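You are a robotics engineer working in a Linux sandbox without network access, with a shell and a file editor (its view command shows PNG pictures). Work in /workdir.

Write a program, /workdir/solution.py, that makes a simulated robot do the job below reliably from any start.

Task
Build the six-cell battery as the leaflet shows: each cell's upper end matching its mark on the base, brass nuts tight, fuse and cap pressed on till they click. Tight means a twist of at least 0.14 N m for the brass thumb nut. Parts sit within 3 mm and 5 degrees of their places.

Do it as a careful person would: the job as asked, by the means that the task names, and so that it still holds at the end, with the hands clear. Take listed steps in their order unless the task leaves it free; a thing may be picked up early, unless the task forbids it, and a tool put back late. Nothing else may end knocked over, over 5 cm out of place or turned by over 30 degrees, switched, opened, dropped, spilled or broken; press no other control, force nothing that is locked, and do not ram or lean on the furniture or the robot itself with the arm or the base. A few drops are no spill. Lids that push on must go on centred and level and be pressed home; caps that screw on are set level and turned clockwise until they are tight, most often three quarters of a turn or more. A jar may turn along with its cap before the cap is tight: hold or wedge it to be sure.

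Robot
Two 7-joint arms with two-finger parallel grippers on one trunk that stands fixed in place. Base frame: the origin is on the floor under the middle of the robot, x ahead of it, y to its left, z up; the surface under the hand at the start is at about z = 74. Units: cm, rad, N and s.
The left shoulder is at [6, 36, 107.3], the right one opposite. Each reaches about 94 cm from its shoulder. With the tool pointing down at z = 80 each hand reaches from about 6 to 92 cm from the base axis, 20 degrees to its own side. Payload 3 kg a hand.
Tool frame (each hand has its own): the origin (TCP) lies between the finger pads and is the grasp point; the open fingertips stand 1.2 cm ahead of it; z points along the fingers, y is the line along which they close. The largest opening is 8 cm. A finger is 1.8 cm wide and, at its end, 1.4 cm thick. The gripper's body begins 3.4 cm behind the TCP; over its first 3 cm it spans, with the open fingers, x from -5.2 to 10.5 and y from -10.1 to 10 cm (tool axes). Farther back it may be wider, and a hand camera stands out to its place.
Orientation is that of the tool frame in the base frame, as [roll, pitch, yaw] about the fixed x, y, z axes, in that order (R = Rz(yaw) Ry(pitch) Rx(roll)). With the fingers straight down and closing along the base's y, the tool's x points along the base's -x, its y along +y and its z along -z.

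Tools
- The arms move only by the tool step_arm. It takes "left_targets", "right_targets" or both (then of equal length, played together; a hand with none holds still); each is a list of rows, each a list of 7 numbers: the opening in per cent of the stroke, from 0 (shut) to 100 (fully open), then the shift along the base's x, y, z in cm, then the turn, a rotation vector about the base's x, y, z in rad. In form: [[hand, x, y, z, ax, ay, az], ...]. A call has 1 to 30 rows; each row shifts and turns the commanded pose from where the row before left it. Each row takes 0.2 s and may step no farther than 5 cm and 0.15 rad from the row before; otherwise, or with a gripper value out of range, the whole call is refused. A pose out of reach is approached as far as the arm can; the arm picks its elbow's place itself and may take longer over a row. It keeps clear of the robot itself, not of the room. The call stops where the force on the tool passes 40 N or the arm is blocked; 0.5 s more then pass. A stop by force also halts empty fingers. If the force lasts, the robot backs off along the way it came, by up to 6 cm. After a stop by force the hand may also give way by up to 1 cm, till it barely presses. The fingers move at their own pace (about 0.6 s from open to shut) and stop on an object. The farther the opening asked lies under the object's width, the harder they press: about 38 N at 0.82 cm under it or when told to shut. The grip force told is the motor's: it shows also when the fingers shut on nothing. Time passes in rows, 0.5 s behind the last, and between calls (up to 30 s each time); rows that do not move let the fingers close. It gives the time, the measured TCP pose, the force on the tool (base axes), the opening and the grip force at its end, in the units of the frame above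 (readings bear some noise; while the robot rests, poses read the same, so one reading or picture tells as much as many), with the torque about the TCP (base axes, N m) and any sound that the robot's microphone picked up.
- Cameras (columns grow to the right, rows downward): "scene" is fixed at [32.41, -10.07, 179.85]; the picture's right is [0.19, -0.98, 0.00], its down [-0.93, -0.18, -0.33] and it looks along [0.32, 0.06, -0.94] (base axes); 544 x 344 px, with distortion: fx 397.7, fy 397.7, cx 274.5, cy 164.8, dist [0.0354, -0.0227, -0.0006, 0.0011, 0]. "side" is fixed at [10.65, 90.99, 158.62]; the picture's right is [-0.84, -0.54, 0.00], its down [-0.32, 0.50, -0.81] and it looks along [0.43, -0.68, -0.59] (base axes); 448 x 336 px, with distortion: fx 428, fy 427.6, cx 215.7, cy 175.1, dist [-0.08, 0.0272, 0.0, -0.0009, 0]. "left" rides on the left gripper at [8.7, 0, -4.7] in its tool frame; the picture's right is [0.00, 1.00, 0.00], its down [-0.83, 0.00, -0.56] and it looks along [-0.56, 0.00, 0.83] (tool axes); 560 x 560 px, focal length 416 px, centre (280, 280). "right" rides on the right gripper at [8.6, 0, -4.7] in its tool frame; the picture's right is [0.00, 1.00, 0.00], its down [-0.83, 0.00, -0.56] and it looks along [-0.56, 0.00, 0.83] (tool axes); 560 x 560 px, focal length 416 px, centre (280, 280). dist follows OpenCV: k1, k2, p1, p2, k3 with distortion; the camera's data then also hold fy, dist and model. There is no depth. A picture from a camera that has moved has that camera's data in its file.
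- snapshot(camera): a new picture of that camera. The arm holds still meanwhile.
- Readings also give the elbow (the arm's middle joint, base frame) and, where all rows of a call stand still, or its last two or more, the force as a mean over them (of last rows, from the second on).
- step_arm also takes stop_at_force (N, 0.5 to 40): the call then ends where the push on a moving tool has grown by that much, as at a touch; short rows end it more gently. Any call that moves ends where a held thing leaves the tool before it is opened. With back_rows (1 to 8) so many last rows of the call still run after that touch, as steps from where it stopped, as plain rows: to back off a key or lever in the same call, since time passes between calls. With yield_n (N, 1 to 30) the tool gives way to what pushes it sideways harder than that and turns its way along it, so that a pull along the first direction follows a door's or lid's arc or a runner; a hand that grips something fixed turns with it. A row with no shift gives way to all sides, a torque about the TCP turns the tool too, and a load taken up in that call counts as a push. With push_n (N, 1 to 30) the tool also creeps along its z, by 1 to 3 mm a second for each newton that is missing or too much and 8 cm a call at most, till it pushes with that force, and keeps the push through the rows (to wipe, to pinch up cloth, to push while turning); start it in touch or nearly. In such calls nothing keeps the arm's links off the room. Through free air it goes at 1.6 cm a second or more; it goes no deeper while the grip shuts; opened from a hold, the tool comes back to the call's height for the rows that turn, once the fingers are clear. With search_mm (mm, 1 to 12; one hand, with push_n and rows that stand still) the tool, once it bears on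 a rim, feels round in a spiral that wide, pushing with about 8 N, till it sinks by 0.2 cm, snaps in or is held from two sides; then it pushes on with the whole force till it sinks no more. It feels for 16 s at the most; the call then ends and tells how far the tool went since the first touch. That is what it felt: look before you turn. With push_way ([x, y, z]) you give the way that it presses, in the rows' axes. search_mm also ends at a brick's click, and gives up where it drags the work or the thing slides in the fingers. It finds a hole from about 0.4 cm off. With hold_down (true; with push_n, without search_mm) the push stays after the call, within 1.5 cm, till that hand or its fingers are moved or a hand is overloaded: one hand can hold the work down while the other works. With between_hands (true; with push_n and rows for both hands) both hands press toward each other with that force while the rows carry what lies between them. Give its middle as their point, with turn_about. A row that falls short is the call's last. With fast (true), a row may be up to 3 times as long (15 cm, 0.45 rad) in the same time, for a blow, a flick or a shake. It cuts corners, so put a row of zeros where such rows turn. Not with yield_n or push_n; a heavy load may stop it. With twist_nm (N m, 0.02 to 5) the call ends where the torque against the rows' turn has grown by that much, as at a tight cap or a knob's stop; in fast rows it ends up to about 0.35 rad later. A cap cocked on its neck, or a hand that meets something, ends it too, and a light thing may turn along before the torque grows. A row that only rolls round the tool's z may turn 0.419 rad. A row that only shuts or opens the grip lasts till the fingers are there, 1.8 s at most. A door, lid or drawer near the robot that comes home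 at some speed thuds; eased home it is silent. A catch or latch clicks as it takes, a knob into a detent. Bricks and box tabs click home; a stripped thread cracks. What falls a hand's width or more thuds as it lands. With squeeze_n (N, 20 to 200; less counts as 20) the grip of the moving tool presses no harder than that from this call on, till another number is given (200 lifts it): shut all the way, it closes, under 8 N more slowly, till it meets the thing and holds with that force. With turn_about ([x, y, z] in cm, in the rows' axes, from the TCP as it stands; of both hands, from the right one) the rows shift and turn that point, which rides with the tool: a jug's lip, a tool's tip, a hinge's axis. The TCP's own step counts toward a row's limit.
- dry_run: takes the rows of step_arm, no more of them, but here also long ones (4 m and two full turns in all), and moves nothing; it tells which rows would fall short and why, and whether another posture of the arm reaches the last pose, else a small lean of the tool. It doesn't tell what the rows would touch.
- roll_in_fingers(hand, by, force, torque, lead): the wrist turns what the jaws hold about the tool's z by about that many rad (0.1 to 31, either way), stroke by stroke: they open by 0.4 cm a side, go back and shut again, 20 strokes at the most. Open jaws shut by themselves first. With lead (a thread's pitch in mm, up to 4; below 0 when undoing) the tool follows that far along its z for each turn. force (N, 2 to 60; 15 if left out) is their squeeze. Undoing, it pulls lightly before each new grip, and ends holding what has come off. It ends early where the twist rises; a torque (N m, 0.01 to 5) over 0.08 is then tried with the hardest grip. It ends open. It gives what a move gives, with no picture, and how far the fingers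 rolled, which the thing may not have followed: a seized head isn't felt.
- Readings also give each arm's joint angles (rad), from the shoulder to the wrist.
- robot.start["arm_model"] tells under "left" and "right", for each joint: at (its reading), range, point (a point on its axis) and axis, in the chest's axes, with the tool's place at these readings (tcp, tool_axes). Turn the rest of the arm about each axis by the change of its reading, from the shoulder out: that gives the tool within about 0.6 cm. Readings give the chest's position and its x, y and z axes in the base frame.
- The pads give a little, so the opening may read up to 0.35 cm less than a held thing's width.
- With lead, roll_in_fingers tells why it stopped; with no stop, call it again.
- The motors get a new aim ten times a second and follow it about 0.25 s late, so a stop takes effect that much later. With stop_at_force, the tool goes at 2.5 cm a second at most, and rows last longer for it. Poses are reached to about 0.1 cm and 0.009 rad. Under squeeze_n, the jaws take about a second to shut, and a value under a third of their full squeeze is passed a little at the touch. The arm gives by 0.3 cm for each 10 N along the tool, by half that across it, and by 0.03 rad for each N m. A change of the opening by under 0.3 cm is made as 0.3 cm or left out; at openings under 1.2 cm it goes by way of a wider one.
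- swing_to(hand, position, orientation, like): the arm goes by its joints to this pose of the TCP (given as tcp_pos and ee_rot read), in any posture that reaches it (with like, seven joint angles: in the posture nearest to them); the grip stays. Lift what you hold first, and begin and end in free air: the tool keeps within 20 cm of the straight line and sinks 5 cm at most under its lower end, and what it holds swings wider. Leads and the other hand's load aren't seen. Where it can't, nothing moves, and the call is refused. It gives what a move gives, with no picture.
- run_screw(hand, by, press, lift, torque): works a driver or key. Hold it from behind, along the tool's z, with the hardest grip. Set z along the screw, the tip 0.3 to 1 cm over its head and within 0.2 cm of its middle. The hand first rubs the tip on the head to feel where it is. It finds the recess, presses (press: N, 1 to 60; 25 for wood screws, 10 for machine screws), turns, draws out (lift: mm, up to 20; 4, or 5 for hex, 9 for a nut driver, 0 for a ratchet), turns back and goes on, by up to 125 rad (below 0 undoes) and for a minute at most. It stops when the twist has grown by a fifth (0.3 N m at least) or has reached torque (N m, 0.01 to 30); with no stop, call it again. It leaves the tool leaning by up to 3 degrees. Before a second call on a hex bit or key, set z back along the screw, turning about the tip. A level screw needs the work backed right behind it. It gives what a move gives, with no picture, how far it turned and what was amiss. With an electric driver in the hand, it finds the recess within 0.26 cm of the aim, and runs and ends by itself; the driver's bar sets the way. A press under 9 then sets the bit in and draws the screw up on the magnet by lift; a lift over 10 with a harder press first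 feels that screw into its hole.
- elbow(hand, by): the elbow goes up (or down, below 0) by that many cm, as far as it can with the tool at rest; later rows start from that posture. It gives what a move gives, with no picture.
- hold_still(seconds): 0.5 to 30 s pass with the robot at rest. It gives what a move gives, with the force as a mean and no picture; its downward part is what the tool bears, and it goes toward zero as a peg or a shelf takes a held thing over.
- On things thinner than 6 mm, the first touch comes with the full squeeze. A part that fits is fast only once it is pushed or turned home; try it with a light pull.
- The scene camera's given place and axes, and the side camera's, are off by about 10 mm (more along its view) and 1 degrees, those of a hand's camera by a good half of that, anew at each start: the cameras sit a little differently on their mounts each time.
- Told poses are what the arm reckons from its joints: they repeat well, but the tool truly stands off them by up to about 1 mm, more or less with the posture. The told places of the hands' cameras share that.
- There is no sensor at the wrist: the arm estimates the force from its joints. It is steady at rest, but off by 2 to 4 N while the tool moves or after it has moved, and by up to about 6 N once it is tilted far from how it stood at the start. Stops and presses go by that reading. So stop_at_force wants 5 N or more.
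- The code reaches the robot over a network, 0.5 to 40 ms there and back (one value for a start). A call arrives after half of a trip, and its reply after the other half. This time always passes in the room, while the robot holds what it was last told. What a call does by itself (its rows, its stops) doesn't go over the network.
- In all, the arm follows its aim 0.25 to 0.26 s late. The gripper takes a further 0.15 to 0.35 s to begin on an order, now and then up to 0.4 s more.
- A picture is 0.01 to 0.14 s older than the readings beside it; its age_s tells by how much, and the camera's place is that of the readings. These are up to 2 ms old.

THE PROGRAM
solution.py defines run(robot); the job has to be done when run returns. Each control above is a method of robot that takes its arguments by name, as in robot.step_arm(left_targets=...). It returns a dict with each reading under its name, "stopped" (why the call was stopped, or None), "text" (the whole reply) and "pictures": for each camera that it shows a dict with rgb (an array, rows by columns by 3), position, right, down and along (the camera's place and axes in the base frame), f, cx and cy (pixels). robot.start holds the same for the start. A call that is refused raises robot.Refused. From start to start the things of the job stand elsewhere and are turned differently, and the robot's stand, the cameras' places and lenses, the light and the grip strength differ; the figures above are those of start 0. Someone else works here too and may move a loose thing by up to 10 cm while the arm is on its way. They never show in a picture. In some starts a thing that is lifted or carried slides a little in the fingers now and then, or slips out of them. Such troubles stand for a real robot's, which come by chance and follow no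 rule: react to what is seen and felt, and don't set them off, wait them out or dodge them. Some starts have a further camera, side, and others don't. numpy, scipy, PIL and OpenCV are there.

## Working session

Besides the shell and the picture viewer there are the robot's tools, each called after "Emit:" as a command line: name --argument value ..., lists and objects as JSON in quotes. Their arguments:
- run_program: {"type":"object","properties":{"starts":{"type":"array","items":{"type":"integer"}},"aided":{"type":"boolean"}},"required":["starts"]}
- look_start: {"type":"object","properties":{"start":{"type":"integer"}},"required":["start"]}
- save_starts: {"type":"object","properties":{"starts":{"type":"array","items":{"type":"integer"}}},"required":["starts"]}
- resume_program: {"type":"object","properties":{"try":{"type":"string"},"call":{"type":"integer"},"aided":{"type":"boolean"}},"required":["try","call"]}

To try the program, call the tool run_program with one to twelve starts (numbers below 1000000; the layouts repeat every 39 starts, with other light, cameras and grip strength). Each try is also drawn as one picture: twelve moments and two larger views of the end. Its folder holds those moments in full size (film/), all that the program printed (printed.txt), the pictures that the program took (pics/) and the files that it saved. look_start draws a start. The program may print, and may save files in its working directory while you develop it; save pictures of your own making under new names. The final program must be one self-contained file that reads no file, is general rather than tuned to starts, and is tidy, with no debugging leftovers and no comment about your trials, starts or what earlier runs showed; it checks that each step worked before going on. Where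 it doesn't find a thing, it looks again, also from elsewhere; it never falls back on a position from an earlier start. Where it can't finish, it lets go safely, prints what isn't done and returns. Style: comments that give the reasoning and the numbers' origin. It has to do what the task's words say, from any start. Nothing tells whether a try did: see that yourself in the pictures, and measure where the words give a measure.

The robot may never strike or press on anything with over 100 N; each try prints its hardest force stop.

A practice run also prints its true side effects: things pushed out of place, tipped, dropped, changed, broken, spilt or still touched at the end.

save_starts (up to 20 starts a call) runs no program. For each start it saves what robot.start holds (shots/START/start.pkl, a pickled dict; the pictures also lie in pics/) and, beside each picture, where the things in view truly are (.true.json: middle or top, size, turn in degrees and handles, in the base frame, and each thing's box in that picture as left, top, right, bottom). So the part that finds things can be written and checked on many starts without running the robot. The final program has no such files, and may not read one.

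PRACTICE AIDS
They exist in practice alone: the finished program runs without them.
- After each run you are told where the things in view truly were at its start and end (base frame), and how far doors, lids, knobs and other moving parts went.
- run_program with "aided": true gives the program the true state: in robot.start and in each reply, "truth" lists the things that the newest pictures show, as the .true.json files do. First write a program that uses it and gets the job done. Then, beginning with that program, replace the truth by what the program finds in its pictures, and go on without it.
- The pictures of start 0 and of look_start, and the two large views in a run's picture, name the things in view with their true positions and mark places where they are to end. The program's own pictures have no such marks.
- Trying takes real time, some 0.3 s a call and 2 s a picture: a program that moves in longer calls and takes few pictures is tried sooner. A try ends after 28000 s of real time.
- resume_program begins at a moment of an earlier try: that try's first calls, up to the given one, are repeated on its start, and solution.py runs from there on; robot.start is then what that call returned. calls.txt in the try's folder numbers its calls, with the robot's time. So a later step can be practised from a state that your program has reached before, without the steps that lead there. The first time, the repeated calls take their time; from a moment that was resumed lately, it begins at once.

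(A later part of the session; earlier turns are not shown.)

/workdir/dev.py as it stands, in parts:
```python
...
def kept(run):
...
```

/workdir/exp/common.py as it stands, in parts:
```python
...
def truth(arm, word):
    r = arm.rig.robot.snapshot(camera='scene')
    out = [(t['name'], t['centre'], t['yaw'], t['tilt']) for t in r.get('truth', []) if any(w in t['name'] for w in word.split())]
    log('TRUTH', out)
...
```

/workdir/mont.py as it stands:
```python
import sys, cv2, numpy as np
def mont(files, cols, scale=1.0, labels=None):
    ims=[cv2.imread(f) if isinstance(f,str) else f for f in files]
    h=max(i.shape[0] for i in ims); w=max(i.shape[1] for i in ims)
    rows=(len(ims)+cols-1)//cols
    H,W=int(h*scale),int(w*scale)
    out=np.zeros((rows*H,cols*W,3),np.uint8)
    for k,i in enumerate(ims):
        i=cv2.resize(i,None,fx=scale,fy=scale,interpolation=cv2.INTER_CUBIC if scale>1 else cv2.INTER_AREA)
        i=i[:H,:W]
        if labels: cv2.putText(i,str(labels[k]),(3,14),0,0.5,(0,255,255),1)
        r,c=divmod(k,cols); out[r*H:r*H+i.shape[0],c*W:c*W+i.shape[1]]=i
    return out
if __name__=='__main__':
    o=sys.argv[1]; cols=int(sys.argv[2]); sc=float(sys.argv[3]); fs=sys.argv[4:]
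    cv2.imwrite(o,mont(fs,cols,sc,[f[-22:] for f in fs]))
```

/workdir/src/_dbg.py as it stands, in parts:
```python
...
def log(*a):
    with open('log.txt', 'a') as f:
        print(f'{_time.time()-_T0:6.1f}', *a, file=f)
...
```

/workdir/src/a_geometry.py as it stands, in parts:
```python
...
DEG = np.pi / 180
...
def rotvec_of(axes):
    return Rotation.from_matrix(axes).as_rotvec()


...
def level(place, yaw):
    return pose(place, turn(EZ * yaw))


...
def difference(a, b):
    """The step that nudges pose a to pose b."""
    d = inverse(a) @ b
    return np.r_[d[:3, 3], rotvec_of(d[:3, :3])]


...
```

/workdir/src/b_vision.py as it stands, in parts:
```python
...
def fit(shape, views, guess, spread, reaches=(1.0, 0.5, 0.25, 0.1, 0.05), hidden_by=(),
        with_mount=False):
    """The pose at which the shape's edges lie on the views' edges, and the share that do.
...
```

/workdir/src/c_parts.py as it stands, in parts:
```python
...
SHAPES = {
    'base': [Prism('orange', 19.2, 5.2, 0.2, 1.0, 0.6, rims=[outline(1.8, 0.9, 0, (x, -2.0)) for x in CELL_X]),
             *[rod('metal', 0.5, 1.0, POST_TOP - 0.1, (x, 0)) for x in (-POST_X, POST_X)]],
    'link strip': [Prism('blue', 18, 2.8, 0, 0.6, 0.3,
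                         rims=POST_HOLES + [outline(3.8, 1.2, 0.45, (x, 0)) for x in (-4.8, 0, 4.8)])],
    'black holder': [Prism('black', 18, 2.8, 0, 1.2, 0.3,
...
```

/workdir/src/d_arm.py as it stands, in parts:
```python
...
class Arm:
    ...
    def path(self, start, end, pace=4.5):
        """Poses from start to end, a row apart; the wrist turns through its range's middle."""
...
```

View /workdir/tmp/m.png

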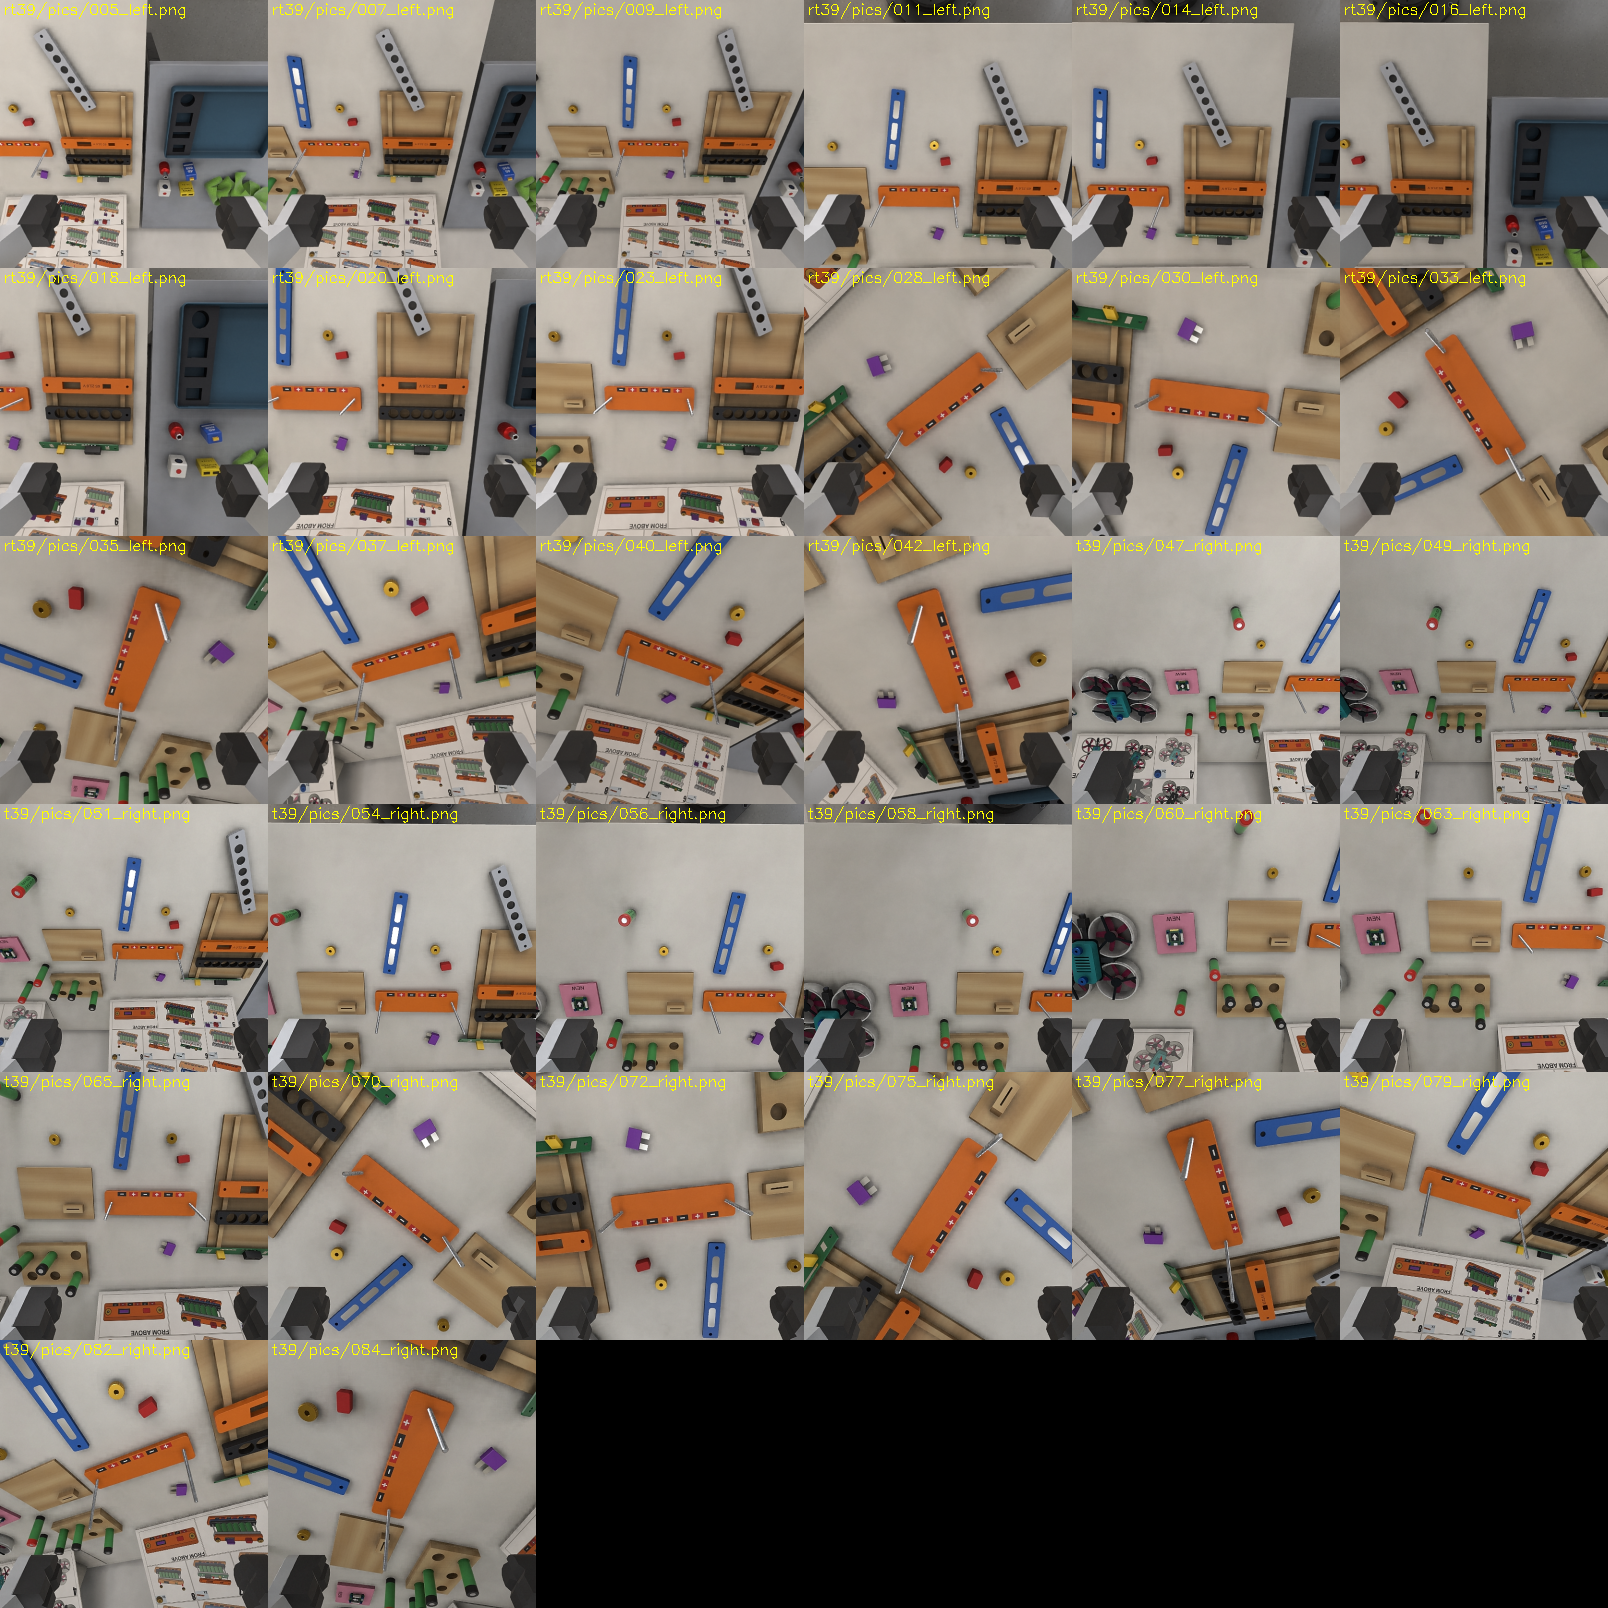

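Emit:
run_program --starts '[41,42,43,44,45,46,47,48,49,50,51,52]' --aided true

```text
start 41: the program ran to its end; ended at 85 s after 74 calls; force stops 0; side effects: none; picture: runs/021_start41/film.png
truly, at the start (base frame, cm): battery base middle [63.0, 10.0, 79.4], turned -90.0 degrees; link strip middle [58.2, 32.2, 75.7], turned -90.0 degrees; black cell holder middle [70.2, 32.2, 76.0], turned -90.0 degrees; grey cell holder middle [50.9, 23.4, 75.6], turned 109.0 degrees; contact board middle [75.7, 30.9, 76.4], turned 88.0 degrees; battery cover middle [64.2, 32.2, 75.9], turned -90.0 degrees; lithium cell middle [75.9, 19.0, 77.5], turned -5.0 degrees; lithium cell middle [69.0, -12.4, 78.1], turned -91.0 degrees; lithium cell middle [70.5, -24.3, 77.5], turned -17.0 degrees; lithium cell middle [74.2, -7.3, 78.1], turned -91.0 degrees; lithium cell middle [69.5, -0.8, 77.5], turned -137.0 degrees; lithium cell middle [68.9, -17.6, 78.1], turned -91.0 degrees; brass thumb nut middle [55.9, -15.7, 74.6], turned -83.0 degrees; brass thumb nut middle [61.7, -18.1, 74.6], turned -92.0 degrees; purple fuse middle [70.5, 10.1, 74.4], turned -103.0 degrees; red socket cap middle [48.8, 1.7, 75.4], turned 166.0 degrees
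truly, at the end (base frame, cm): battery base middle [63.0, 10.0, 79.4], turned -90.0 degrees; link strip middle [58.2, 32.2, 75.7], turned -90.0 degrees; black cell holder middle [70.2, 32.2, 76.0], turned -90.0 degrees; grey cell holder middle [50.9, 23.4, 75.6], turned 109.0 degrees; contact board middle [75.7, 30.9, 76.4], turned 88.0 degrees; battery cover middle [64.2, 32.2, 75.9], turned -90.0 degrees; lithium cell middle [75.9, 19.0, 77.5], turned -5.0 degrees; lithium cell middle [69.0, -12.4, 78.1], turned -91.0 degrees; lithium cell middle [70.5, -24.3, 77.5], turned -17.0 degrees; lithium cell middle [74.2, -7.3, 78.1], turned -91.0 degrees; lithium cell middle [69.5, -0.8, 77.5], turned -137.0 degrees; lithium cell middle [68.9, -17.6, 78.1], turned -91.0 degrees; brass thumb nut middle [55.9, -15.7, 74.6], turned -83.0 degrees; brass thumb nut middle [61.7, -18.1, 74.6], turned -92.0 degrees; purple fuse middle [70.5, 10.1, 74.4], turned -103.0 degrees; red socket cap middle [48.8, 1.7, 75.4], turned 166.0 degrees

start 42: the program ran to its end; ended at 88 s after 74 calls; force stops 0; side effects: none; picture: runs/021_start42/film.png
truly, at the start (base frame, cm): battery base middle [63.0, 15.0, 79.4], turned -90.0 degrees; link strip middle [58.2, 37.2, 75.7], turned -90.0 degrees; black cell holder middle [70.1, 26.1, 75.6], turned -88.0 degrees; grey cell holder middle [52.9, 31.9, 75.9], turned 88.0 degrees; contact board middle [76.2, 37.2, 76.4], turned -90.0 degrees; battery cover middle [64.1, 42.8, 75.8], turned -83.0 degrees; lithium cell middle [71.4, 6.8, 77.5], turned -46.0 degrees; lithium cell middle [70.0, -9.1, 78.1], turned -90.0 degrees; lithium cell middle [69.9, 13.6, 77.5], turned -170.0 degrees; lithium cell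 middle [75.2, -3.9, 78.1], turned -90.0 degrees; lithium cell middle [50.6, 12.7, 77.5], turned 17.0 degrees; lithium cell middle [69.9, -14.3, 78.1], turned -90.0 degrees; brass thumb nut middle [76.1, 9.2, 74.6], turned -26.0 degrees; brass thumb nut middle [41.7, 7.5, 74.6], turned -29.0 degrees; purple fuse middle [56.2, 11.8, 74.4], turned 11.0 degrees; red socket cap middle [58.6, -15.9, 74.8], turned -127.0 degrees
truly, at the end (base frame, cm): battery base middle [63.0, 15.0, 79.4], turned -90.0 degrees; link strip middle [58.2, 37.2, 75.7], turned -90.0 degrees; black cell holder middle [70.1, 26.1, 75.6], turned -88.0 degrees; grey cell holder middle [52.9, 31.9, 75.9], turned 88.0 degrees; contact board middle [76.2, 37.2, 76.4], turned -90.0 degrees; battery cover middle [64.1, 42.8, 75.8], turned -83.0 degrees; lithium cell middle [71.4, 6.8, 77.5], turned -46.0 degrees; lithium cell middle [70.0, -9.1, 78.1], turned -90.0 degrees; lithium cell middle [69.9, 13.6, 77.5], turned -170.0 degrees; lithium cell middle [75.2, -3.9, 78.1], turned -90.0 degrees; lithium cell middle [50.6, 12.7, 77.5], turned 17.0 degrees; lithium cell middle [69.9, -14.3, 78.1], turned -90.0 degrees; brass thumb nut middle [76.1, 9.2, 74.6], turned -26.0 degrees; brass thumb nut middle [41.7, 7.5, 74.6], turned -29.0 degrees; purple fuse middle [56.2, 11.8, 74.4], turned 11.0 degrees; red socket cap middle [58.6, -15.9, 74.8], turned -127.0 degrees

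start 43: the program ran to its end; ended at 84 s after 74 calls; force stops 0; side effects: none; picture: runs/021_start43/film.png
truly, at the start (base frame, cm): battery base middle [67.8, 7.7, 79.4], turned -175.0 degrees; link strip middle [70.4, 42.1, 75.6], turned 92.0 degrees; black cell holder middle [52.9, 35.9, 75.3], turned 56.0 degrees; grey cell holder middle [47.7, 21.8, 74.6], turned -176.0 degrees; contact board middle [79.4, 43.8, 76.4], turned -91.0 degrees; battery cover middle [69.0, 19.8, 74.5], turned 140.0 degrees; lithium cell middle [73.4, 1.6, 77.5], turned 97.0 degrees; lithium cell middle [72.0, -9.6, 78.1], turned -94.0 degrees; lithium cell middle [75.8, -23.2, 77.5], turned 69.0 degrees; lithium cell middle [77.6, -4.8, 78.1], turned -94.0 degrees; lithium cell middle [62.3, -17.3, 77.5], turned -21.0 degrees; lithium cell middle [71.7, -14.8, 78.1], turned -94.0 degrees; brass thumb nut middle [49.3, -6.7, 74.6], turned -166.0 degrees; brass thumb nut middle [55.2, 14.9, 74.6], turned 108.0 degrees; purple fuse middle [83.8, 17.9, 74.4], turned -37.0 degrees; red socket cap middle [42.4, -7.3, 74.8], turned 17.0 degrees
truly, at the end (base frame, cm): battery base middle [67.8, 7.7, 79.4], turned -175.0 degrees; link strip middle [70.4, 42.1, 75.6], turned 92.0 degrees; black cell holder middle [52.9, 35.9, 75.3], turned 56.0 degrees; grey cell holder middle [47.7, 21.8, 74.6], turned -176.0 degrees; contact board middle [79.4, 43.8, 76.4], turned -91.0 degrees; battery cover middle [69.0, 19.8, 74.5], turned 140.0 degrees; lithium cell middle [73.4, 1.6, 77.5], turned 97.0 degrees; lithium cell middle [72.0, -9.6, 78.1], turned -94.0 degrees; lithium cell middle [75.8, -23.2, 77.5], turned 69.0 degrees; lithium cell middle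 [77.6, -4.8, 78.1], turned -94.0 degrees; lithium cell middle [62.3, -17.3, 77.5], turned -21.0 degrees; lithium cell middle [71.7, -14.8, 78.1], turned -94.0 degrees; brass thumb nut middle [49.3, -6.7, 74.6], turned -166.0 degrees; brass thumb nut middle [55.2, 14.9, 74.6], turned 108.0 degrees; purple fuse middle [83.8, 17.9, 74.4], turned -37.0 degrees; red socket cap middle [42.4, -7.3, 74.8], turned 17.0 degrees

start 44: the program ran to its end; ended at 85 s after 74 calls; force stops 0; side effects: none; picture: runs/021_start44/film.png
truly, at the start (base frame, cm): battery base middle [67.9, -7.5, 79.4], turned -176.0 degrees; link strip middle [40.8, 15.8, 74.3], turned -113.0 degrees; black cell holder middle [75.2, 17.2, 76.0], turned -90.0 degrees; grey cell holder middle [64.0, 19.3, 76.0], turned 94.0 degrees; contact board middle [82.8, 19.7, 76.2], turned 93.0 degrees; battery cover middle [69.2, 17.2, 75.9], turned -90.0 degrees; lithium cell middle [81.9, 3.0, 77.5], turned 77.0 degrees; lithium cell middle [72.1, -26.3, 78.1], turned -83.0 degrees; lithium cell middle [51.5, -25.2, 77.5], turned 120.0 degrees; lithium cell middle [76.6, -20.5, 78.1], turned -83.0 degrees; lithium cell middle [65.8, 0.8, 77.5], turned -43.0 degrees; lithium cell middle [72.7, -31.5, 78.1], turned -83.0 degrees; brass thumb nut middle [83.9, -19.7, 74.6], turned 120.0 degrees; brass thumb nut middle [71.5, -15.0, 74.6], turned 170.0 degrees; purple fuse middle [59.6, 3.2, 74.4], turned 11.0 degrees; red socket cap middle [71.3, -38.8, 74.8], turned 128.0 degrees
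truly, at the end (base frame, cm): battery base middle [67.9, -7.5, 79.4], turned -176.0 degrees; link strip middle [40.8, 15.8, 74.3], turned -113.0 degrees; black cell holder middle [75.2, 17.2, 76.0], turned -90.0 degrees; grey cell holder middle [64.0, 19.3, 76.0], turned 94.0 degrees; contact board middle [82.8, 19.7, 76.2], turned 93.0 degrees; battery cover middle [69.2, 17.2, 75.9], turned -90.0 degrees; lithium cell middle [81.9, 3.0, 77.5], turned 77.0 degrees; lithium cell middle [72.1, -26.3, 78.1], turned -83.0 degrees; lithium cell middle [51.5, -25.2, 77.5], turned 120.0 degrees; lithium cell middle [76.6, -20.5, 78.1], turned -83.0 degrees; lithium cell middle [65.8, 0.8, 77.5], turned -43.0 degrees; lithium cell middle [72.7, -31.5, 78.1], turned -83.0 degrees; brass thumb nut middle [83.9, -19.7, 74.6], turned 120.0 degrees; brass thumb nut middle [71.5, -15.0, 74.6], turned 170.0 degrees; purple fuse middle [59.6, 3.2, 74.4], turned 11.0 degrees; red socket cap middle [71.3, -38.8, 74.8], turned 128.0 degrees

start 45: the program ran to its end; ended at 83 s after 75 calls; force stops 0; side effects: none; picture: runs/021_start45/film.png
truly, at the start (base frame, cm): battery base middle [72.1, 3.2, 79.4], turned -118.0 degrees; link strip middle [62.3, 27.1, 75.7], turned -91.0 degrees; black cell holder middle [69.2, 23.9, 75.8], turned -89.0 degrees; grey cell holder middle [46.4, 26.0, 74.6], turned -79.0 degrees; contact board middle [80.3, 26.8, 76.4], turned -91.0 degrees; battery cover middle [53.1, 8.3, 74.5], turned -31.0 degrees; lithium cell middle [62.4, -0.8, 77.5], turned 93.0 degrees; lithium cell middle [71.6, -16.9, 78.1], turned -84.0 degrees; lithium cell middle [81.8, -1.0, 77.5], turned 67.0 degrees; lithium cell middle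 [76.3, -11.2, 78.1], turned -84.0 degrees; lithium cell middle [87.8, -17.1, 77.5], turned -163.0 degrees; lithium cell middle [72.1, -22.0, 78.1], turned -84.0 degrees; brass thumb nut middle [58.1, -23.0, 74.6], turned -147.0 degrees; brass thumb nut middle [85.1, -27.0, 74.6], turned -143.0 degrees; purple fuse middle [46.8, -12.5, 74.8], turned 39.0 degrees; red socket cap middle [92.1, -21.8, 74.8], turned -8.0 degrees
truly, at the end (base frame, cm): battery base middle [72.1, 3.2, 79.4], turned -118.0 degrees; link strip middle [62.3, 27.1, 75.7], turned -91.0 degrees; black cell holder middle [69.2, 23.9, 75.8], turned -89.0 degrees; grey cell holder middle [46.4, 26.0, 74.6], turned -79.0 degrees; contact board middle [80.3, 26.8, 76.4], turned -91.0 degrees; battery cover middle [53.1, 8.3, 74.5], turned -31.0 degrees; lithium cell middle [62.4, -0.8, 77.5], turned 93.0 degrees; lithium cell middle [71.6, -16.9, 78.1], turned -84.0 degrees; lithium cell middle [81.8, -1.0, 77.5], turned 67.0 degrees; lithium cell middle [76.3, -11.2, 78.1], turned -84.0 degrees; lithium cell middle [87.8, -17.1, 77.5], turned -163.0 degrees; lithium cell middle [72.1, -22.0, 78.1], turned -84.0 degrees; brass thumb nut middle [58.1, -23.0, 74.6], turned -147.0 degrees; brass thumb nut middle [85.1, -27.0, 74.6], turned -143.0 degrees; purple fuse middle [46.8, -12.5, 74.8], turned 39.0 degrees; red socket cap middle [92.1, -21.8, 74.8], turned -8.0 degrees

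start 46: the program ran to its end; ended at 84 s after 75 calls; force stops 0; side effects: none; picture: runs/021_start46/film.png
truly, at the start (base frame, cm): battery base middle [51.5, 2.1, 79.4], turned 26.0 degrees; link strip middle [48.4, 25.1, 75.7], turned -89.0 degrees; black cell holder middle [60.4, 25.4, 76.0], turned -89.0 degrees; grey cell holder middle [39.4, 31.9, 75.3], turned -89.0 degrees; contact board middle [66.4, 25.6, 76.4], turned -89.0 degrees; battery cover middle [54.4, 25.2, 75.9], turned -89.0 degrees; lithium cell middle [45.9, -13.1, 77.5], turned -146.0 degrees; lithium cell middle [69.1, -17.9, 78.1], turned -97.0 degrees; lithium cell middle [70.8, -2.8, 77.5], turned -50.0 degrees; lithium cell middle [75.0, -13.4, 78.1], turned -97.0 degrees; lithium cell middle [75.5, -7.1, 77.5], turned 56.0 degrees; lithium cell middle [68.5, -23.1, 78.1], turned -97.0 degrees; brass thumb nut middle [65.5, 4.6, 74.6], turned 134.0 degrees; brass thumb nut middle [37.3, -13.3, 74.6], turned 43.0 degrees; purple fuse middle [49.8, -8.1, 74.8], turned -164.0 degrees; red socket cap middle [64.0, 10.6, 74.8], turned -9.0 degrees
truly, at the end (base frame, cm): battery base middle [51.5, 2.1, 79.4], turned 26.0 degrees; link strip middle [48.4, 25.1, 75.7], turned -89.0 degrees; black cell holder middle [60.4, 25.4, 76.0], turned -89.0 degrees; grey cell holder middle [39.4, 31.9, 75.3], turned -89.0 degrees; contact board middle [66.4, 25.6, 76.4], turned -89.0 degrees; battery cover middle [54.4, 25.2, 75.9], turned -89.0 degrees; lithium cell middle [45.9, -13.1, 77.5], turned -146.0 degrees; lithium cell middle [69.1, -17.9, 78.1], turned -97.0 degrees; lithium cell middle [70.8, -2.8, 77.5], turned -50.0 degrees; lithium cell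 middle [75.0, -13.4, 78.1], turned -97.0 degrees; lithium cell middle [75.5, -7.1, 77.5], turned 56.0 degrees; lithium cell middle [68.5, -23.1, 78.1], turned -97.0 degrees; brass thumb nut middle [65.5, 4.6, 74.6], turned 134.0 degrees; brass thumb nut middle [37.3, -13.3, 74.6], turned 43.0 degrees; purple fuse middle [49.8, -8.1, 74.8], turned -164.0 degrees; red socket cap middle [64.0, 10.6, 74.8], turned -9.0 degrees

start 47: the program ran to its end; ended at 80 s after 73 calls; force stops 0; side effects: none; picture: runs/021_start47/film.png
truly, at the start (base frame, cm): battery base middle [65.4, -0.1, 79.4], turned -96.0 degrees; link strip middle [48.9, 22.1, 75.7], turned -94.0 degrees; black cell holder middle [60.9, 21.4, 76.0], turned -94.0 degrees; grey cell holder middle [41.1, 12.5, 75.7], turned 89.0 degrees; contact board middle [66.8, 21.0, 76.4], turned -94.0 degrees; battery cover middle [54.9, 21.7, 75.9], turned -94.0 degrees; lithium cell middle [44.5, -17.4, 77.5], turned -47.0 degrees; lithium cell middle [66.8, -20.8, 78.1], turned -87.0 degrees; lithium cell middle [47.8, -5.5, 77.5], turned 54.0 degrees; lithium cell middle [71.7, -15.4, 78.1], turned -87.0 degrees; lithium cell middle [46.8, -23.6, 77.5], turned 40.0 degrees; lithium cell middle [67.1, -26.0, 78.1], turned -87.0 degrees; brass thumb nut middle [46.9, 2.7, 74.6], turned -138.0 degrees; brass thumb nut middle [72.6, 8.6, 74.6], turned -38.0 degrees; purple fuse middle [52.0, 5.1, 74.4], turned 125.0 degrees; red socket cap middle [85.0, -28.5, 74.8], turned -9.0 degrees
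truly, at the end (base frame, cm): battery base middle [65.4, -0.1, 79.4], turned -96.0 degrees; link strip middle [48.9, 22.1, 75.7], turned -94.0 degrees; black cell holder middle [60.9, 21.4, 76.0], turned -94.0 degrees; grey cell holder middle [41.1, 12.5, 75.7], turned 89.0 degrees; contact board middle [66.8, 21.0, 76.4], turned -94.0 degrees; battery cover middle [54.9, 21.7, 75.9], turned -94.0 degrees; lithium cell middle [44.5, -17.4, 77.5], turned -47.0 degrees; lithium cell middle [66.8, -20.8, 78.1], turned -87.0 degrees; lithium cell middle [47.8, -5.5, 77.5], turned 54.0 degrees; lithium cell middle [71.7, -15.4, 78.1], turned -87.0 degrees; lithium cell middle [46.8, -23.6, 77.5], turned 40.0 degrees; lithium cell middle [67.1, -26.0, 78.1], turned -87.0 degrees; brass thumb nut middle [46.9, 2.7, 74.6], turned -138.0 degrees; brass thumb nut middle [72.6, 8.6, 74.6], turned -38.0 degrees; purple fuse middle [52.0, 5.1, 74.4], turned 125.0 degrees; red socket cap middle [85.0, -28.5, 74.8], turned -9.0 degrees

start 48: the program ran to its end; ended at 83 s after 75 calls; force stops 0; side effects: none; picture: runs/021_start48/film.png
truly, at the start (base frame, cm): battery base middle [53.8, 0.0, 79.4], turned -175.0 degrees; link strip middle [54.5, 16.3, 75.7], turned -92.0 degrees; black cell holder middle [66.5, 15.9, 76.0], turned -92.0 degrees; grey cell holder middle [45.5, 20.0, 75.1], turned 120.0 degrees; contact board middle [72.5, 15.6, 76.4], turned -92.0 degrees; battery cover middle [60.5, 16.1, 75.9], turned -92.0 degrees; lithium cell middle [67.8, -0.5, 77.5], turned -16.0 degrees; lithium cell middle [69.7, -17.4, 78.1], turned -77.0 degrees; lithium cell middle [77.7, -36.1, 77.5], turned 158.0 degrees; lithium cell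 middle [73.6, -11.2, 78.1], turned -77.0 degrees; lithium cell middle [60.3, -11.5, 77.5], turned -178.0 degrees; lithium cell middle [70.8, -22.5, 78.1], turned -77.0 degrees; brass thumb nut middle [73.3, -38.3, 74.6], turned 97.0 degrees; brass thumb nut middle [36.0, -15.6, 74.6], turned 77.0 degrees; purple fuse middle [83.3, -34.4, 74.4], turned 139.0 degrees; red socket cap middle [49.2, -37.8, 74.8], turned 102.0 degrees
truly, at the end (base frame, cm): battery base middle [53.8, 0.0, 79.4], turned -175.0 degrees; link strip middle [54.5, 16.3, 75.7], turned -92.0 degrees; black cell holder middle [66.5, 15.9, 76.0], turned -92.0 degrees; grey cell holder middle [45.5, 20.0, 75.1], turned 120.0 degrees; contact board middle [72.5, 15.6, 76.4], turned -92.0 degrees; battery cover middle [60.5, 16.1, 75.9], turned -92.0 degrees; lithium cell middle [67.8, -0.5, 77.5], turned -16.0 degrees; lithium cell middle [69.7, -17.4, 78.1], turned -77.0 degrees; lithium cell middle [77.7, -36.1, 77.5], turned 158.0 degrees; lithium cell middle [73.6, -11.2, 78.1], turned -77.0 degrees; lithium cell middle [60.3, -11.5, 77.5], turned -178.0 degrees; lithium cell middle [70.8, -22.5, 78.1], turned -77.0 degrees; brass thumb nut middle [73.3, -38.3, 74.6], turned 97.0 degrees; brass thumb nut middle [36.0, -15.6, 74.6], turned 77.0 degrees; purple fuse middle [83.3, -34.4, 74.4], turned 139.0 degrees; red socket cap middle [49.2, -37.8, 74.8], turned 102.0 degrees

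start 49: the program ran to its end; ended at 84 s after 74 calls; force stops 0; side effects: none; picture: runs/021_start49/film.png
truly, at the start (base frame, cm): battery base middle [63.3, -4.4, 79.4], turned -83.0 degrees; link strip middle [66.8, 12.5, 75.5], turned -159.0 degrees; black cell holder middle [50.2, -3.1, 74.6], turned 42.0 degrees; grey cell holder middle [72.2, -3.3, 74.6], turned -96.0 degrees; contact board middle [82.1, 22.3, 75.4], turned 2.0 degrees; battery cover middle [49.3, 19.5, 75.4], turned 65.0 degrees; lithium cell middle [78.1, -24.9, 77.5], turned -179.0 degrees; lithium cell middle [66.9, -26.0, 78.1], turned -97.0 degrees; lithium cell middle [36.4, -6.9, 77.5], turned 17.0 degrees; lithium cell middle [72.8, -21.5, 78.1], turned -97.0 degrees; lithium cell middle [49.5, -37.8, 77.5], turned -14.0 degrees; lithium cell middle [66.3, -31.1, 78.1], turned -97.0 degrees; brass thumb nut middle [44.5, -20.2, 74.6], turned -119.0 degrees; brass thumb nut middle [82.2, -34.3, 74.6], turned -137.0 degrees; purple fuse middle [78.3, -3.8, 74.4], turned 99.0 degrees; red socket cap middle [74.4, -15.2, 74.8], turned 158.0 degrees
truly, at the end (base frame, cm): battery base middle [63.3, -4.4, 79.4], turned -83.0 degrees; link strip middle [66.8, 12.5, 75.5], turned -159.0 degrees; black cell holder middle [50.2, -3.1, 74.6], turned 42.0 degrees; grey cell holder middle [72.2, -3.3, 74.6], turned -96.0 degrees; contact board middle [82.1, 22.3, 75.4], turned 2.0 degrees; battery cover middle [49.3, 19.5, 75.4], turned 65.0 degrees; lithium cell middle [78.1, -24.9, 77.5], turned -179.0 degrees; lithium cell middle [66.9, -26.0, 78.1], turned -97.0 degrees; lithium cell middle [36.4, -6.9, 77.5], turned 17.0 degrees; lithium cell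 middle [72.8, -21.5, 78.1], turned -97.0 degrees; lithium cell middle [49.5, -37.8, 77.5], turned -14.0 degrees; lithium cell middle [66.3, -31.1, 78.1], turned -97.0 degrees; brass thumb nut middle [44.5, -20.2, 74.6], turned -119.0 degrees; brass thumb nut middle [82.2, -34.3, 74.6], turned -137.0 degrees; purple fuse middle [78.3, -3.8, 74.4], turned 99.0 degrees; red socket cap middle [74.4, -15.2, 74.8], turned 158.0 degrees

start 50: the program ran to its end; ended at 82 s after 74 calls; force stops 0; side effects: none; picture: runs/021_start50/film.png
truly, at the start (base frame, cm): battery base middle [39.9, 14.5, 79.4], turned -89.0 degrees; link strip middle [57.2, 3.9, 74.3], turned 167.0 degrees; black cell holder middle [75.7, 22.8, 75.7], turned -83.0 degrees; grey cell holder middle [57.7, 19.7, 76.0], turned -88.0 degrees; contact board middle [66.6, 24.1, 76.2], turned 87.0 degrees; battery cover middle [62.2, -4.8, 74.5], turned 12.0 degrees; lithium cell middle [93.2, -25.1, 77.5], turned -95.0 degrees; lithium cell middle [71.3, -19.0, 78.1], turned -92.0 degrees; lithium cell middle [55.2, -32.1, 77.5], turned 83.0 degrees; lithium cell middle [76.7, -14.0, 78.1], turned -92.0 degrees; lithium cell middle [85.9, -24.3, 77.5], turned 158.0 degrees; lithium cell middle [71.2, -24.2, 78.1], turned -92.0 degrees; brass thumb nut middle [44.8, -8.2, 74.6], turned 130.0 degrees; brass thumb nut middle [82.9, -32.6, 74.6], turned -161.0 degrees; purple fuse middle [80.5, -7.9, 74.4], turned 93.0 degrees; red socket cap middle [74.2, 4.6, 74.8], turned -24.0 degrees
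truly, at the end (base frame, cm): battery base middle [39.9, 14.5, 79.4], turned -89.0 degrees; link strip middle [57.2, 3.9, 74.3], turned 167.0 degrees; black cell holder middle [75.7, 22.8, 75.7], turned -83.0 degrees; grey cell holder middle [57.7, 19.7, 76.0], turned -88.0 degrees; contact board middle [66.6, 24.1, 76.2], turned 87.0 degrees; battery cover middle [62.2, -4.8, 74.5], turned 12.0 degrees; lithium cell middle [93.2, -25.1, 77.5], turned -95.0 degrees; lithium cell middle [71.3, -19.0, 78.1], turned -92.0 degrees; lithium cell middle [55.2, -32.1, 77.5], turned 83.0 degrees; lithium cell middle [76.7, -14.0, 78.1], turned -92.0 degrees; lithium cell middle [85.9, -24.3, 77.5], turned 158.0 degrees; lithium cell middle [71.2, -24.2, 78.1], turned -92.0 degrees; brass thumb nut middle [44.8, -8.2, 74.6], turned 130.0 degrees; brass thumb nut middle [82.9, -32.6, 74.6], turned -161.0 degrees; purple fuse middle [80.5, -7.9, 74.4], turned 93.0 degrees; red socket cap middle [74.2, 4.6, 74.8], turned -24.0 degrees

start 51: the program ran to its end; ended at 89 s after 75 calls; force stops 0; side effects: none; picture: runs/021_start51/film.png
truly, at the start (base frame, cm): battery base middle [59.3, -1.4, 79.4], turned -102.0 degrees; link strip middle [57.5, 21.2, 75.7], turned 87.0 degrees; black cell holder middle [70.2, 22.2, 76.0], turned -90.0 degrees; grey cell holder middle [46.5, 24.3, 75.0], turned 133.0 degrees; contact board middle [76.2, 22.2, 76.4], turned -90.0 degrees; battery cover middle [64.2, 22.2, 75.9], turned -90.0 degrees; lithium cell middle [81.6, -24.3, 77.5], turned -22.0 degrees; lithium cell middle [68.0, -21.7, 78.1], turned -79.0 degrees; lithium cell middle [70.4, 0.0, 77.5], turned 51.0 degrees; lithium cell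 middle [72.1, -15.6, 78.1], turned -79.0 degrees; lithium cell middle [70.1, -7.0, 77.5], turned -23.0 degrees; lithium cell middle [69.0, -26.8, 78.1], turned -79.0 degrees; brass thumb nut middle [47.7, -2.2, 74.6], turned 84.0 degrees; brass thumb nut middle [51.9, -5.6, 74.6], turned 106.0 degrees; purple fuse middle [50.0, 8.7, 74.4], turned -35.0 degrees; red socket cap middle [71.9, 7.3, 74.8], turned 44.0 degrees
truly, at the end (base frame, cm): battery base middle [59.3, -1.4, 79.4], turned -102.0 degrees; link strip middle [57.5, 21.2, 75.7], turned 87.0 degrees; black cell holder middle [70.2, 22.2, 76.0], turned -90.0 degrees; grey cell holder middle [46.5, 24.3, 75.0], turned 133.0 degrees; contact board middle [76.2, 22.2, 76.4], turned -90.0 degrees; battery cover middle [64.2, 22.2, 75.9], turned -90.0 degrees; lithium cell middle [81.6, -24.3, 77.5], turned -22.0 degrees; lithium cell middle [68.0, -21.7, 78.1], turned -79.0 degrees; lithium cell middle [70.4, 0.0, 77.5], turned 51.0 degrees; lithium cell middle [72.1, -15.6, 78.1], turned -79.0 degrees; lithium cell middle [70.1, -7.0, 77.5], turned -23.0 degrees; lithium cell middle [69.0, -26.8, 78.1], turned -79.0 degrees; brass thumb nut middle [47.7, -2.2, 74.6], turned 84.0 degrees; brass thumb nut middle [51.9, -5.6, 74.6], turned 106.0 degrees; purple fuse middle [50.0, 8.7, 74.4], turned -35.0 degrees; red socket cap middle [71.9, 7.3, 74.8], turned 44.0 degrees

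start 52: the program ran to its end; ended at 78 s after 71 calls; force stops 0; side effects: none; picture: runs/021_start52/film.png
truly, at the start (base frame, cm): battery base middle [73.9, 14.2, 79.4], turned -95.0 degrees; link strip middle [61.2, 47.4, 74.7], turned -3.0 degrees; black cell holder middle [74.2, 36.2, 76.0], turned -93.0 degrees; grey cell holder middle [49.2, 31.7, 75.5], turned 157.0 degrees; contact board middle [80.2, 35.8, 76.4], turned -93.0 degrees; battery cover middle [48.7, 13.7, 74.5], turned -129.0 degrees; lithium cell middle [80.9, 10.4, 77.5], turned -148.0 degrees; lithium cell middle [78.2, -6.1, 78.1], turned -104.0 degrees; lithium cell middle [52.1, 0.0, 77.5], turned -15.0 degrees; lithium cell middle [84.5, -2.3, 78.1], turned -104.0 degrees; lithium cell middle [60.2, -17.3, 77.5], turned 116.0 degrees; lithium cell middle [76.9, -11.2, 78.1], turned -104.0 degrees; brass thumb nut middle [64.1, -12.4, 75.2], turned 93.0 degrees; brass thumb nut middle [76.2, -22.7, 74.6], turned -83.0 degrees; purple fuse middle [60.2, 6.1, 74.4], turned 100.0 degrees; red socket cap middle [89.9, -16.8, 74.8], turned 96.0 degrees
truly, at the end (base frame, cm): battery base middle [73.9, 14.2, 79.4], turned -95.0 degrees; link strip middle [61.2, 47.4, 74.7], turned -3.0 degrees; black cell holder middle [74.2, 36.2, 76.0], turned -93.0 degrees; grey cell holder middle [49.2, 31.7, 75.5], turned 157.0 degrees; contact board middle [80.2, 35.8, 76.4], turned -93.0 degrees; battery cover middle [48.7, 13.7, 74.5], turned -129.0 degrees; lithium cell middle [80.9, 10.4, 77.5], turned -148.0 degrees; lithium cell middle [78.2, -6.1, 78.1], turned -104.0 degrees; lithium cell middle [52.1, 0.0, 77.5], turned -15.0 degrees; lithium cell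 middle [84.5, -2.3, 78.1], turned -104.0 degrees; lithium cell middle [60.2, -17.3, 77.5], turned 116.0 degrees; lithium cell middle [76.9, -11.2, 78.1], turned -104.0 degrees; brass thumb nut middle [64.1, -12.4, 75.2], turned 93.0 degrees; brass thumb nut middle [76.2, -22.7, 74.6], turned -83.0 degrees; purple fuse middle [60.2, 6.1, 74.4], turned 100.0 degrees; red socket cap middle [89.9, -16.8, 74.8], turned 96.0 degrees
```

```bash
cd /workdir
cat > ds.py <<'E'
from dev import *
TRUTH=pickle.load(open('/workdir/tmp/truth.pkl','rb'))
NAME={'battery base':'base','link strip':'link strip','black cell holder':'black holder','grey cell holder':'grey holder','contact board':'contact board','battery cover':'cover','brass thumb nut':'nut','purple fuse':'fuse','red socket cap':'cap'}
def truth_of(start):
    out=[]
    for t in TRUTH[start%39]:
        n=NAME.get(t['name']) or (('minus cell' if t['tilt']>90 else 'plus cell') if t['name']=='lithium cell' else None)
        if n: out.append((n,t))
    return out
def starts():
    return sorted(int(d.split('start')[1]) for d in glob.glob('/workdir/runs/0[2-9]*_start*') if os.path.exists(d+'/log.txt') and 'DRY' in open(d+'/log.txt').read() and 'CAL' in open(d+'/log.txt').read())
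def load(start):
    d=[d for d in sorted(glob.glob(f'/workdir/runs/0[2-9]*_start{start}')) if 'CAL' in open(d+'/log.txt').read()][0]
    V=kept(os.path.basename(d))
    by={s:[v for v in V if v.side==s] for s in ('left','right')}
    return {s:v[:9] for s,v in by.items()},{s:v[9:] for s,v in by.items()}
E
python3 - <<'E'
from ds import *
import time
M={}
for s in starts():
    S,C=load(s)
    t=[t for n,t in truth_of(s) if n=='base'][0]
    for side in S:
        W=np.array([v.white for v in S[side]+C[side]])
        g=level([*t['centre'][:2],74],t['yaw']*DEG)
        t0=time.time()
        w,q=fit(SHAPES['base'],C[side]+S[side],g,[1,1,.3,.003,.003,.1],(1.5,1,.5,.25,.1,.05),with_mount=True)
        m=C[side][0].mount; M[s,side]=m
        print(s,side[0],len(C[side]),'white',np.median(W,0),(W[:,1].min(),W[:,1].max()),'base',difference(g,w)[:3],round(q,2),'mount',m[:3,3],rotvec_of(m[:3,:3])/DEG,round(time.time()-t0,1))
pickle.dump(M,open('tmp/mounts.pkl','wb'))
E
```

```text
39 l 7 white [173.  165.5 156. ] (np.float32(154.0), np.float32(185.0)) base [ 0.001 -0.011 -0.052] 0.87 mount [-0.206  0.353 -0.311] [ 0.672 -0.204 -0.417] 0.7
39 r 7 white [170.  166.  158.5] (np.float32(149.0), np.float32(178.0)) base [ 0.133 -0.026 -0.096] 0.87 mount [-0.63  -0.276  0.839] [-0.228  0.251 -0.239] 0.7
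40 l 7 white [164.5 164.5 156. ] (np.float32(134.0), np.float32(174.0)) base [-0.03  -0.015 -0.013] 0.84 mount [0.711 0.22  1.637] [ 0.139 -0.059 -0.02 ] 0.6
40 r 7 white [156.  146.  134.5] (np.float32(132.0), np.float32(161.0)) base [-0.025 -0.084  0.062] 0.75 mount [-0.063  0.39   0.172] [-0.098 -0.398 -0.118] 0.6
41 l 7 white [147.  142.5 132. ] (np.float32(131.0), np.float32(163.0)) base [-0.024  0.035 -0.037] 0.87 mount [ 0.068 -0.377  0.043] [-0.38   0.434 -0.76 ] 0.7
41 r 7 white [159.5 152.5 142. ] (np.float32(131.0), np.float32(164.0)) base [-0.115 -0.075 -0.098] 0.81 mount [0.118 0.116 0.318] [0.708 0.735 0.722] 0.6
42 l 7 white [157.5 156.5 149.5] (np.float32(142.0), np.float32(177.0)) base [-0.132 -0.064 -0.037] 0.82 mount [ 0.544 -0.264 -0.21 ] [-0.305  0.245 -0.121] 0.7
42 r 7 white [183.5 173.  161.5] (np.float32(149.0), np.float32(188.0)) base [-0.157 -0.012  0.052] 0.87 mount [-0.055 -0.602  1.218] [ 0.1   -0.83   0.098] 0.6
43 l 7 white [201.5 189.  172.5] (np.float32(172.0), np.float32(216.0)) base [-0.036 -0.093  0.11 ] 0.75 mount [-0.208 -0.035 -0.633] [0.991 0.126 0.227] 0.7
43 r 7 white [209. 195. 176.] (np.float32(184.0), np.float32(215.0)) base [ 0.005 -0.037  0.086] 0.81 mount [-0.656 -0.017 -0.71 ] [-0.212 -0.338 -0.154] 0.6
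44 l 7 white [148.5 146.5 137. ] (np.float32(113.0), np.float32(160.0)) base [ 0.025 -0.063 -0.027] 0.86 mount [-0.154  0.075 -1.002] [-0.335  0.823 -0.024] 0.6
44 r 7 white [131.  126.  117.5] (np.float32(112.0), np.float32(134.0)) base [ 0.044  0.071 -0.05 ] 0.8 mount [-0.349 -0.075  0.449] [0.149 0.471 0.294] 0.7
45 l 7 white [168. 155. 144.] (np.float32(144.0), np.float32(174.0)) base [ 0.04   0.039 -0.016] 0.76 mount [ 0.433 -0.131 -0.451] [-0.152  0.113  0.586] 0.7
45 r 7 white [152.  144.  143.5] (np.float32(133.0), np.float32(162.0)) base [-0.072  0.046 -0.029] 0.64 mount [ 0.41  -0.032  1.116] [0.063 0.477 0.655] 0.7
46 l 7 white [161.  151.  134.5] (np.float32(148.0), np.float32(164.0)) base [-0.024 -0.029 -0.001] 0.79 mount [-0.02   0.231 -0.141] [-0.138 -0.143  0.299] 0.7
46 r 7 white [139.5 132.  133.5] (np.float32(120.0), np.float32(148.0)) base [-0.     0.07  -0.019] 0.77 mount [-0.17   0.787 -0.434] [-0.293 -0.153  0.425] 0.6
47 l 7 white [158.  151.5 139.5] (np.float32(142.0), np.float32(166.0)) base [-0.043  0.106  0.058] 0.84 mount [-0.126  0.494  0.95 ] [-0.436 -0.351  0.254] 0.7
47 r 7 white [145. 143. 132.] (np.float32(129.0), np.float32(157.0)) base [-0.029  0.068 -0.023] 0.83 mount [ 0.797  0.268 -0.041] [-0.056  0.394 -0.364] 0.7
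48 l 7 white [171. 164. 153.] (np.float32(145.0), np.float32(179.0)) base [ 0.043  0.083 -0.032] 0.8 mount [ 0.331 -0.687 -0.108] [-0.203 -0.119 -0.335] 0.6
48 r 7 white [178.75 145.25 128.5 ] (np.float32(110.0), np.float32(163.5)) base [-0.029  0.073  0.001] 0.83 mount [-0.266 -0.152  0.732] [ 0.163 -0.094 -0.115] 0.6
49 l 7 white [177.   173.75 168.  ] (np.float32(150.0), np.float32(207.0)) base [-0.048  0.011 -0.013] 0.79 mount [-0.229  0.074 -1.297] [-0.508 -0.238  0.038] 0.7
49 r 7 white [166.5 164.  158.5] (np.float32(136.0), np.float32(184.0)) base [-0.202  0.018  0.033] 0.81 mount [0.436 0.417 0.651] [-0.146  0.073 -0.045] 0.7
50 l 7 white [165.5 161.5 152. ] (np.float32(146.0), np.float32(173.0)) base [ 0.028 -0.029 -0.176] 0.8 mount [-0.19   0.137 -1.037] [-0.034  0.756 -0.027] 0.6
50 r 7 white [165.5 158.  146. ] (np.float32(150.0), np.float32(173.0)) base [-0.02  -0.168 -0.101] 0.84 mount [-0.346  0.15  -0.443] [ 0.008 -0.144 -0.069] 0.5
51 l 7 white [180.  176.  167.5] (np.float32(157.0), np.float32(205.0)) base [-0.039  0.175  0.073] 0.83 mount [ 0.047  0.441 -0.359] [0.172 0.156 0.304] 0.7
51 r 7 white [153.  144.5 131.5] (np.float32(129.0), np.float32(165.0)) base [-0.077  0.038 -0.045] 0.83 mount [-0.529 -0.386  0.388] [ 0.079 -0.359 -0.025] 0.7
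52 l 7 white [169.5 157.5 142. ] (np.float32(148.0), np.float32(170.0)) base [-0.023  0.065  0.017] 0.82 mount [-0.504  0.25   0.318] [0.171 0.391 0.534] 0.7
52 r 5 white [158.5 154.  139.5] (np.float32(142.0), np.float32(170.0)) base [-0.089  0.036  0.01 ] 0.88 mount [-0.216 -0.324 -0.262] [ 1.121 -0.387  0.17 ] 0.5
```

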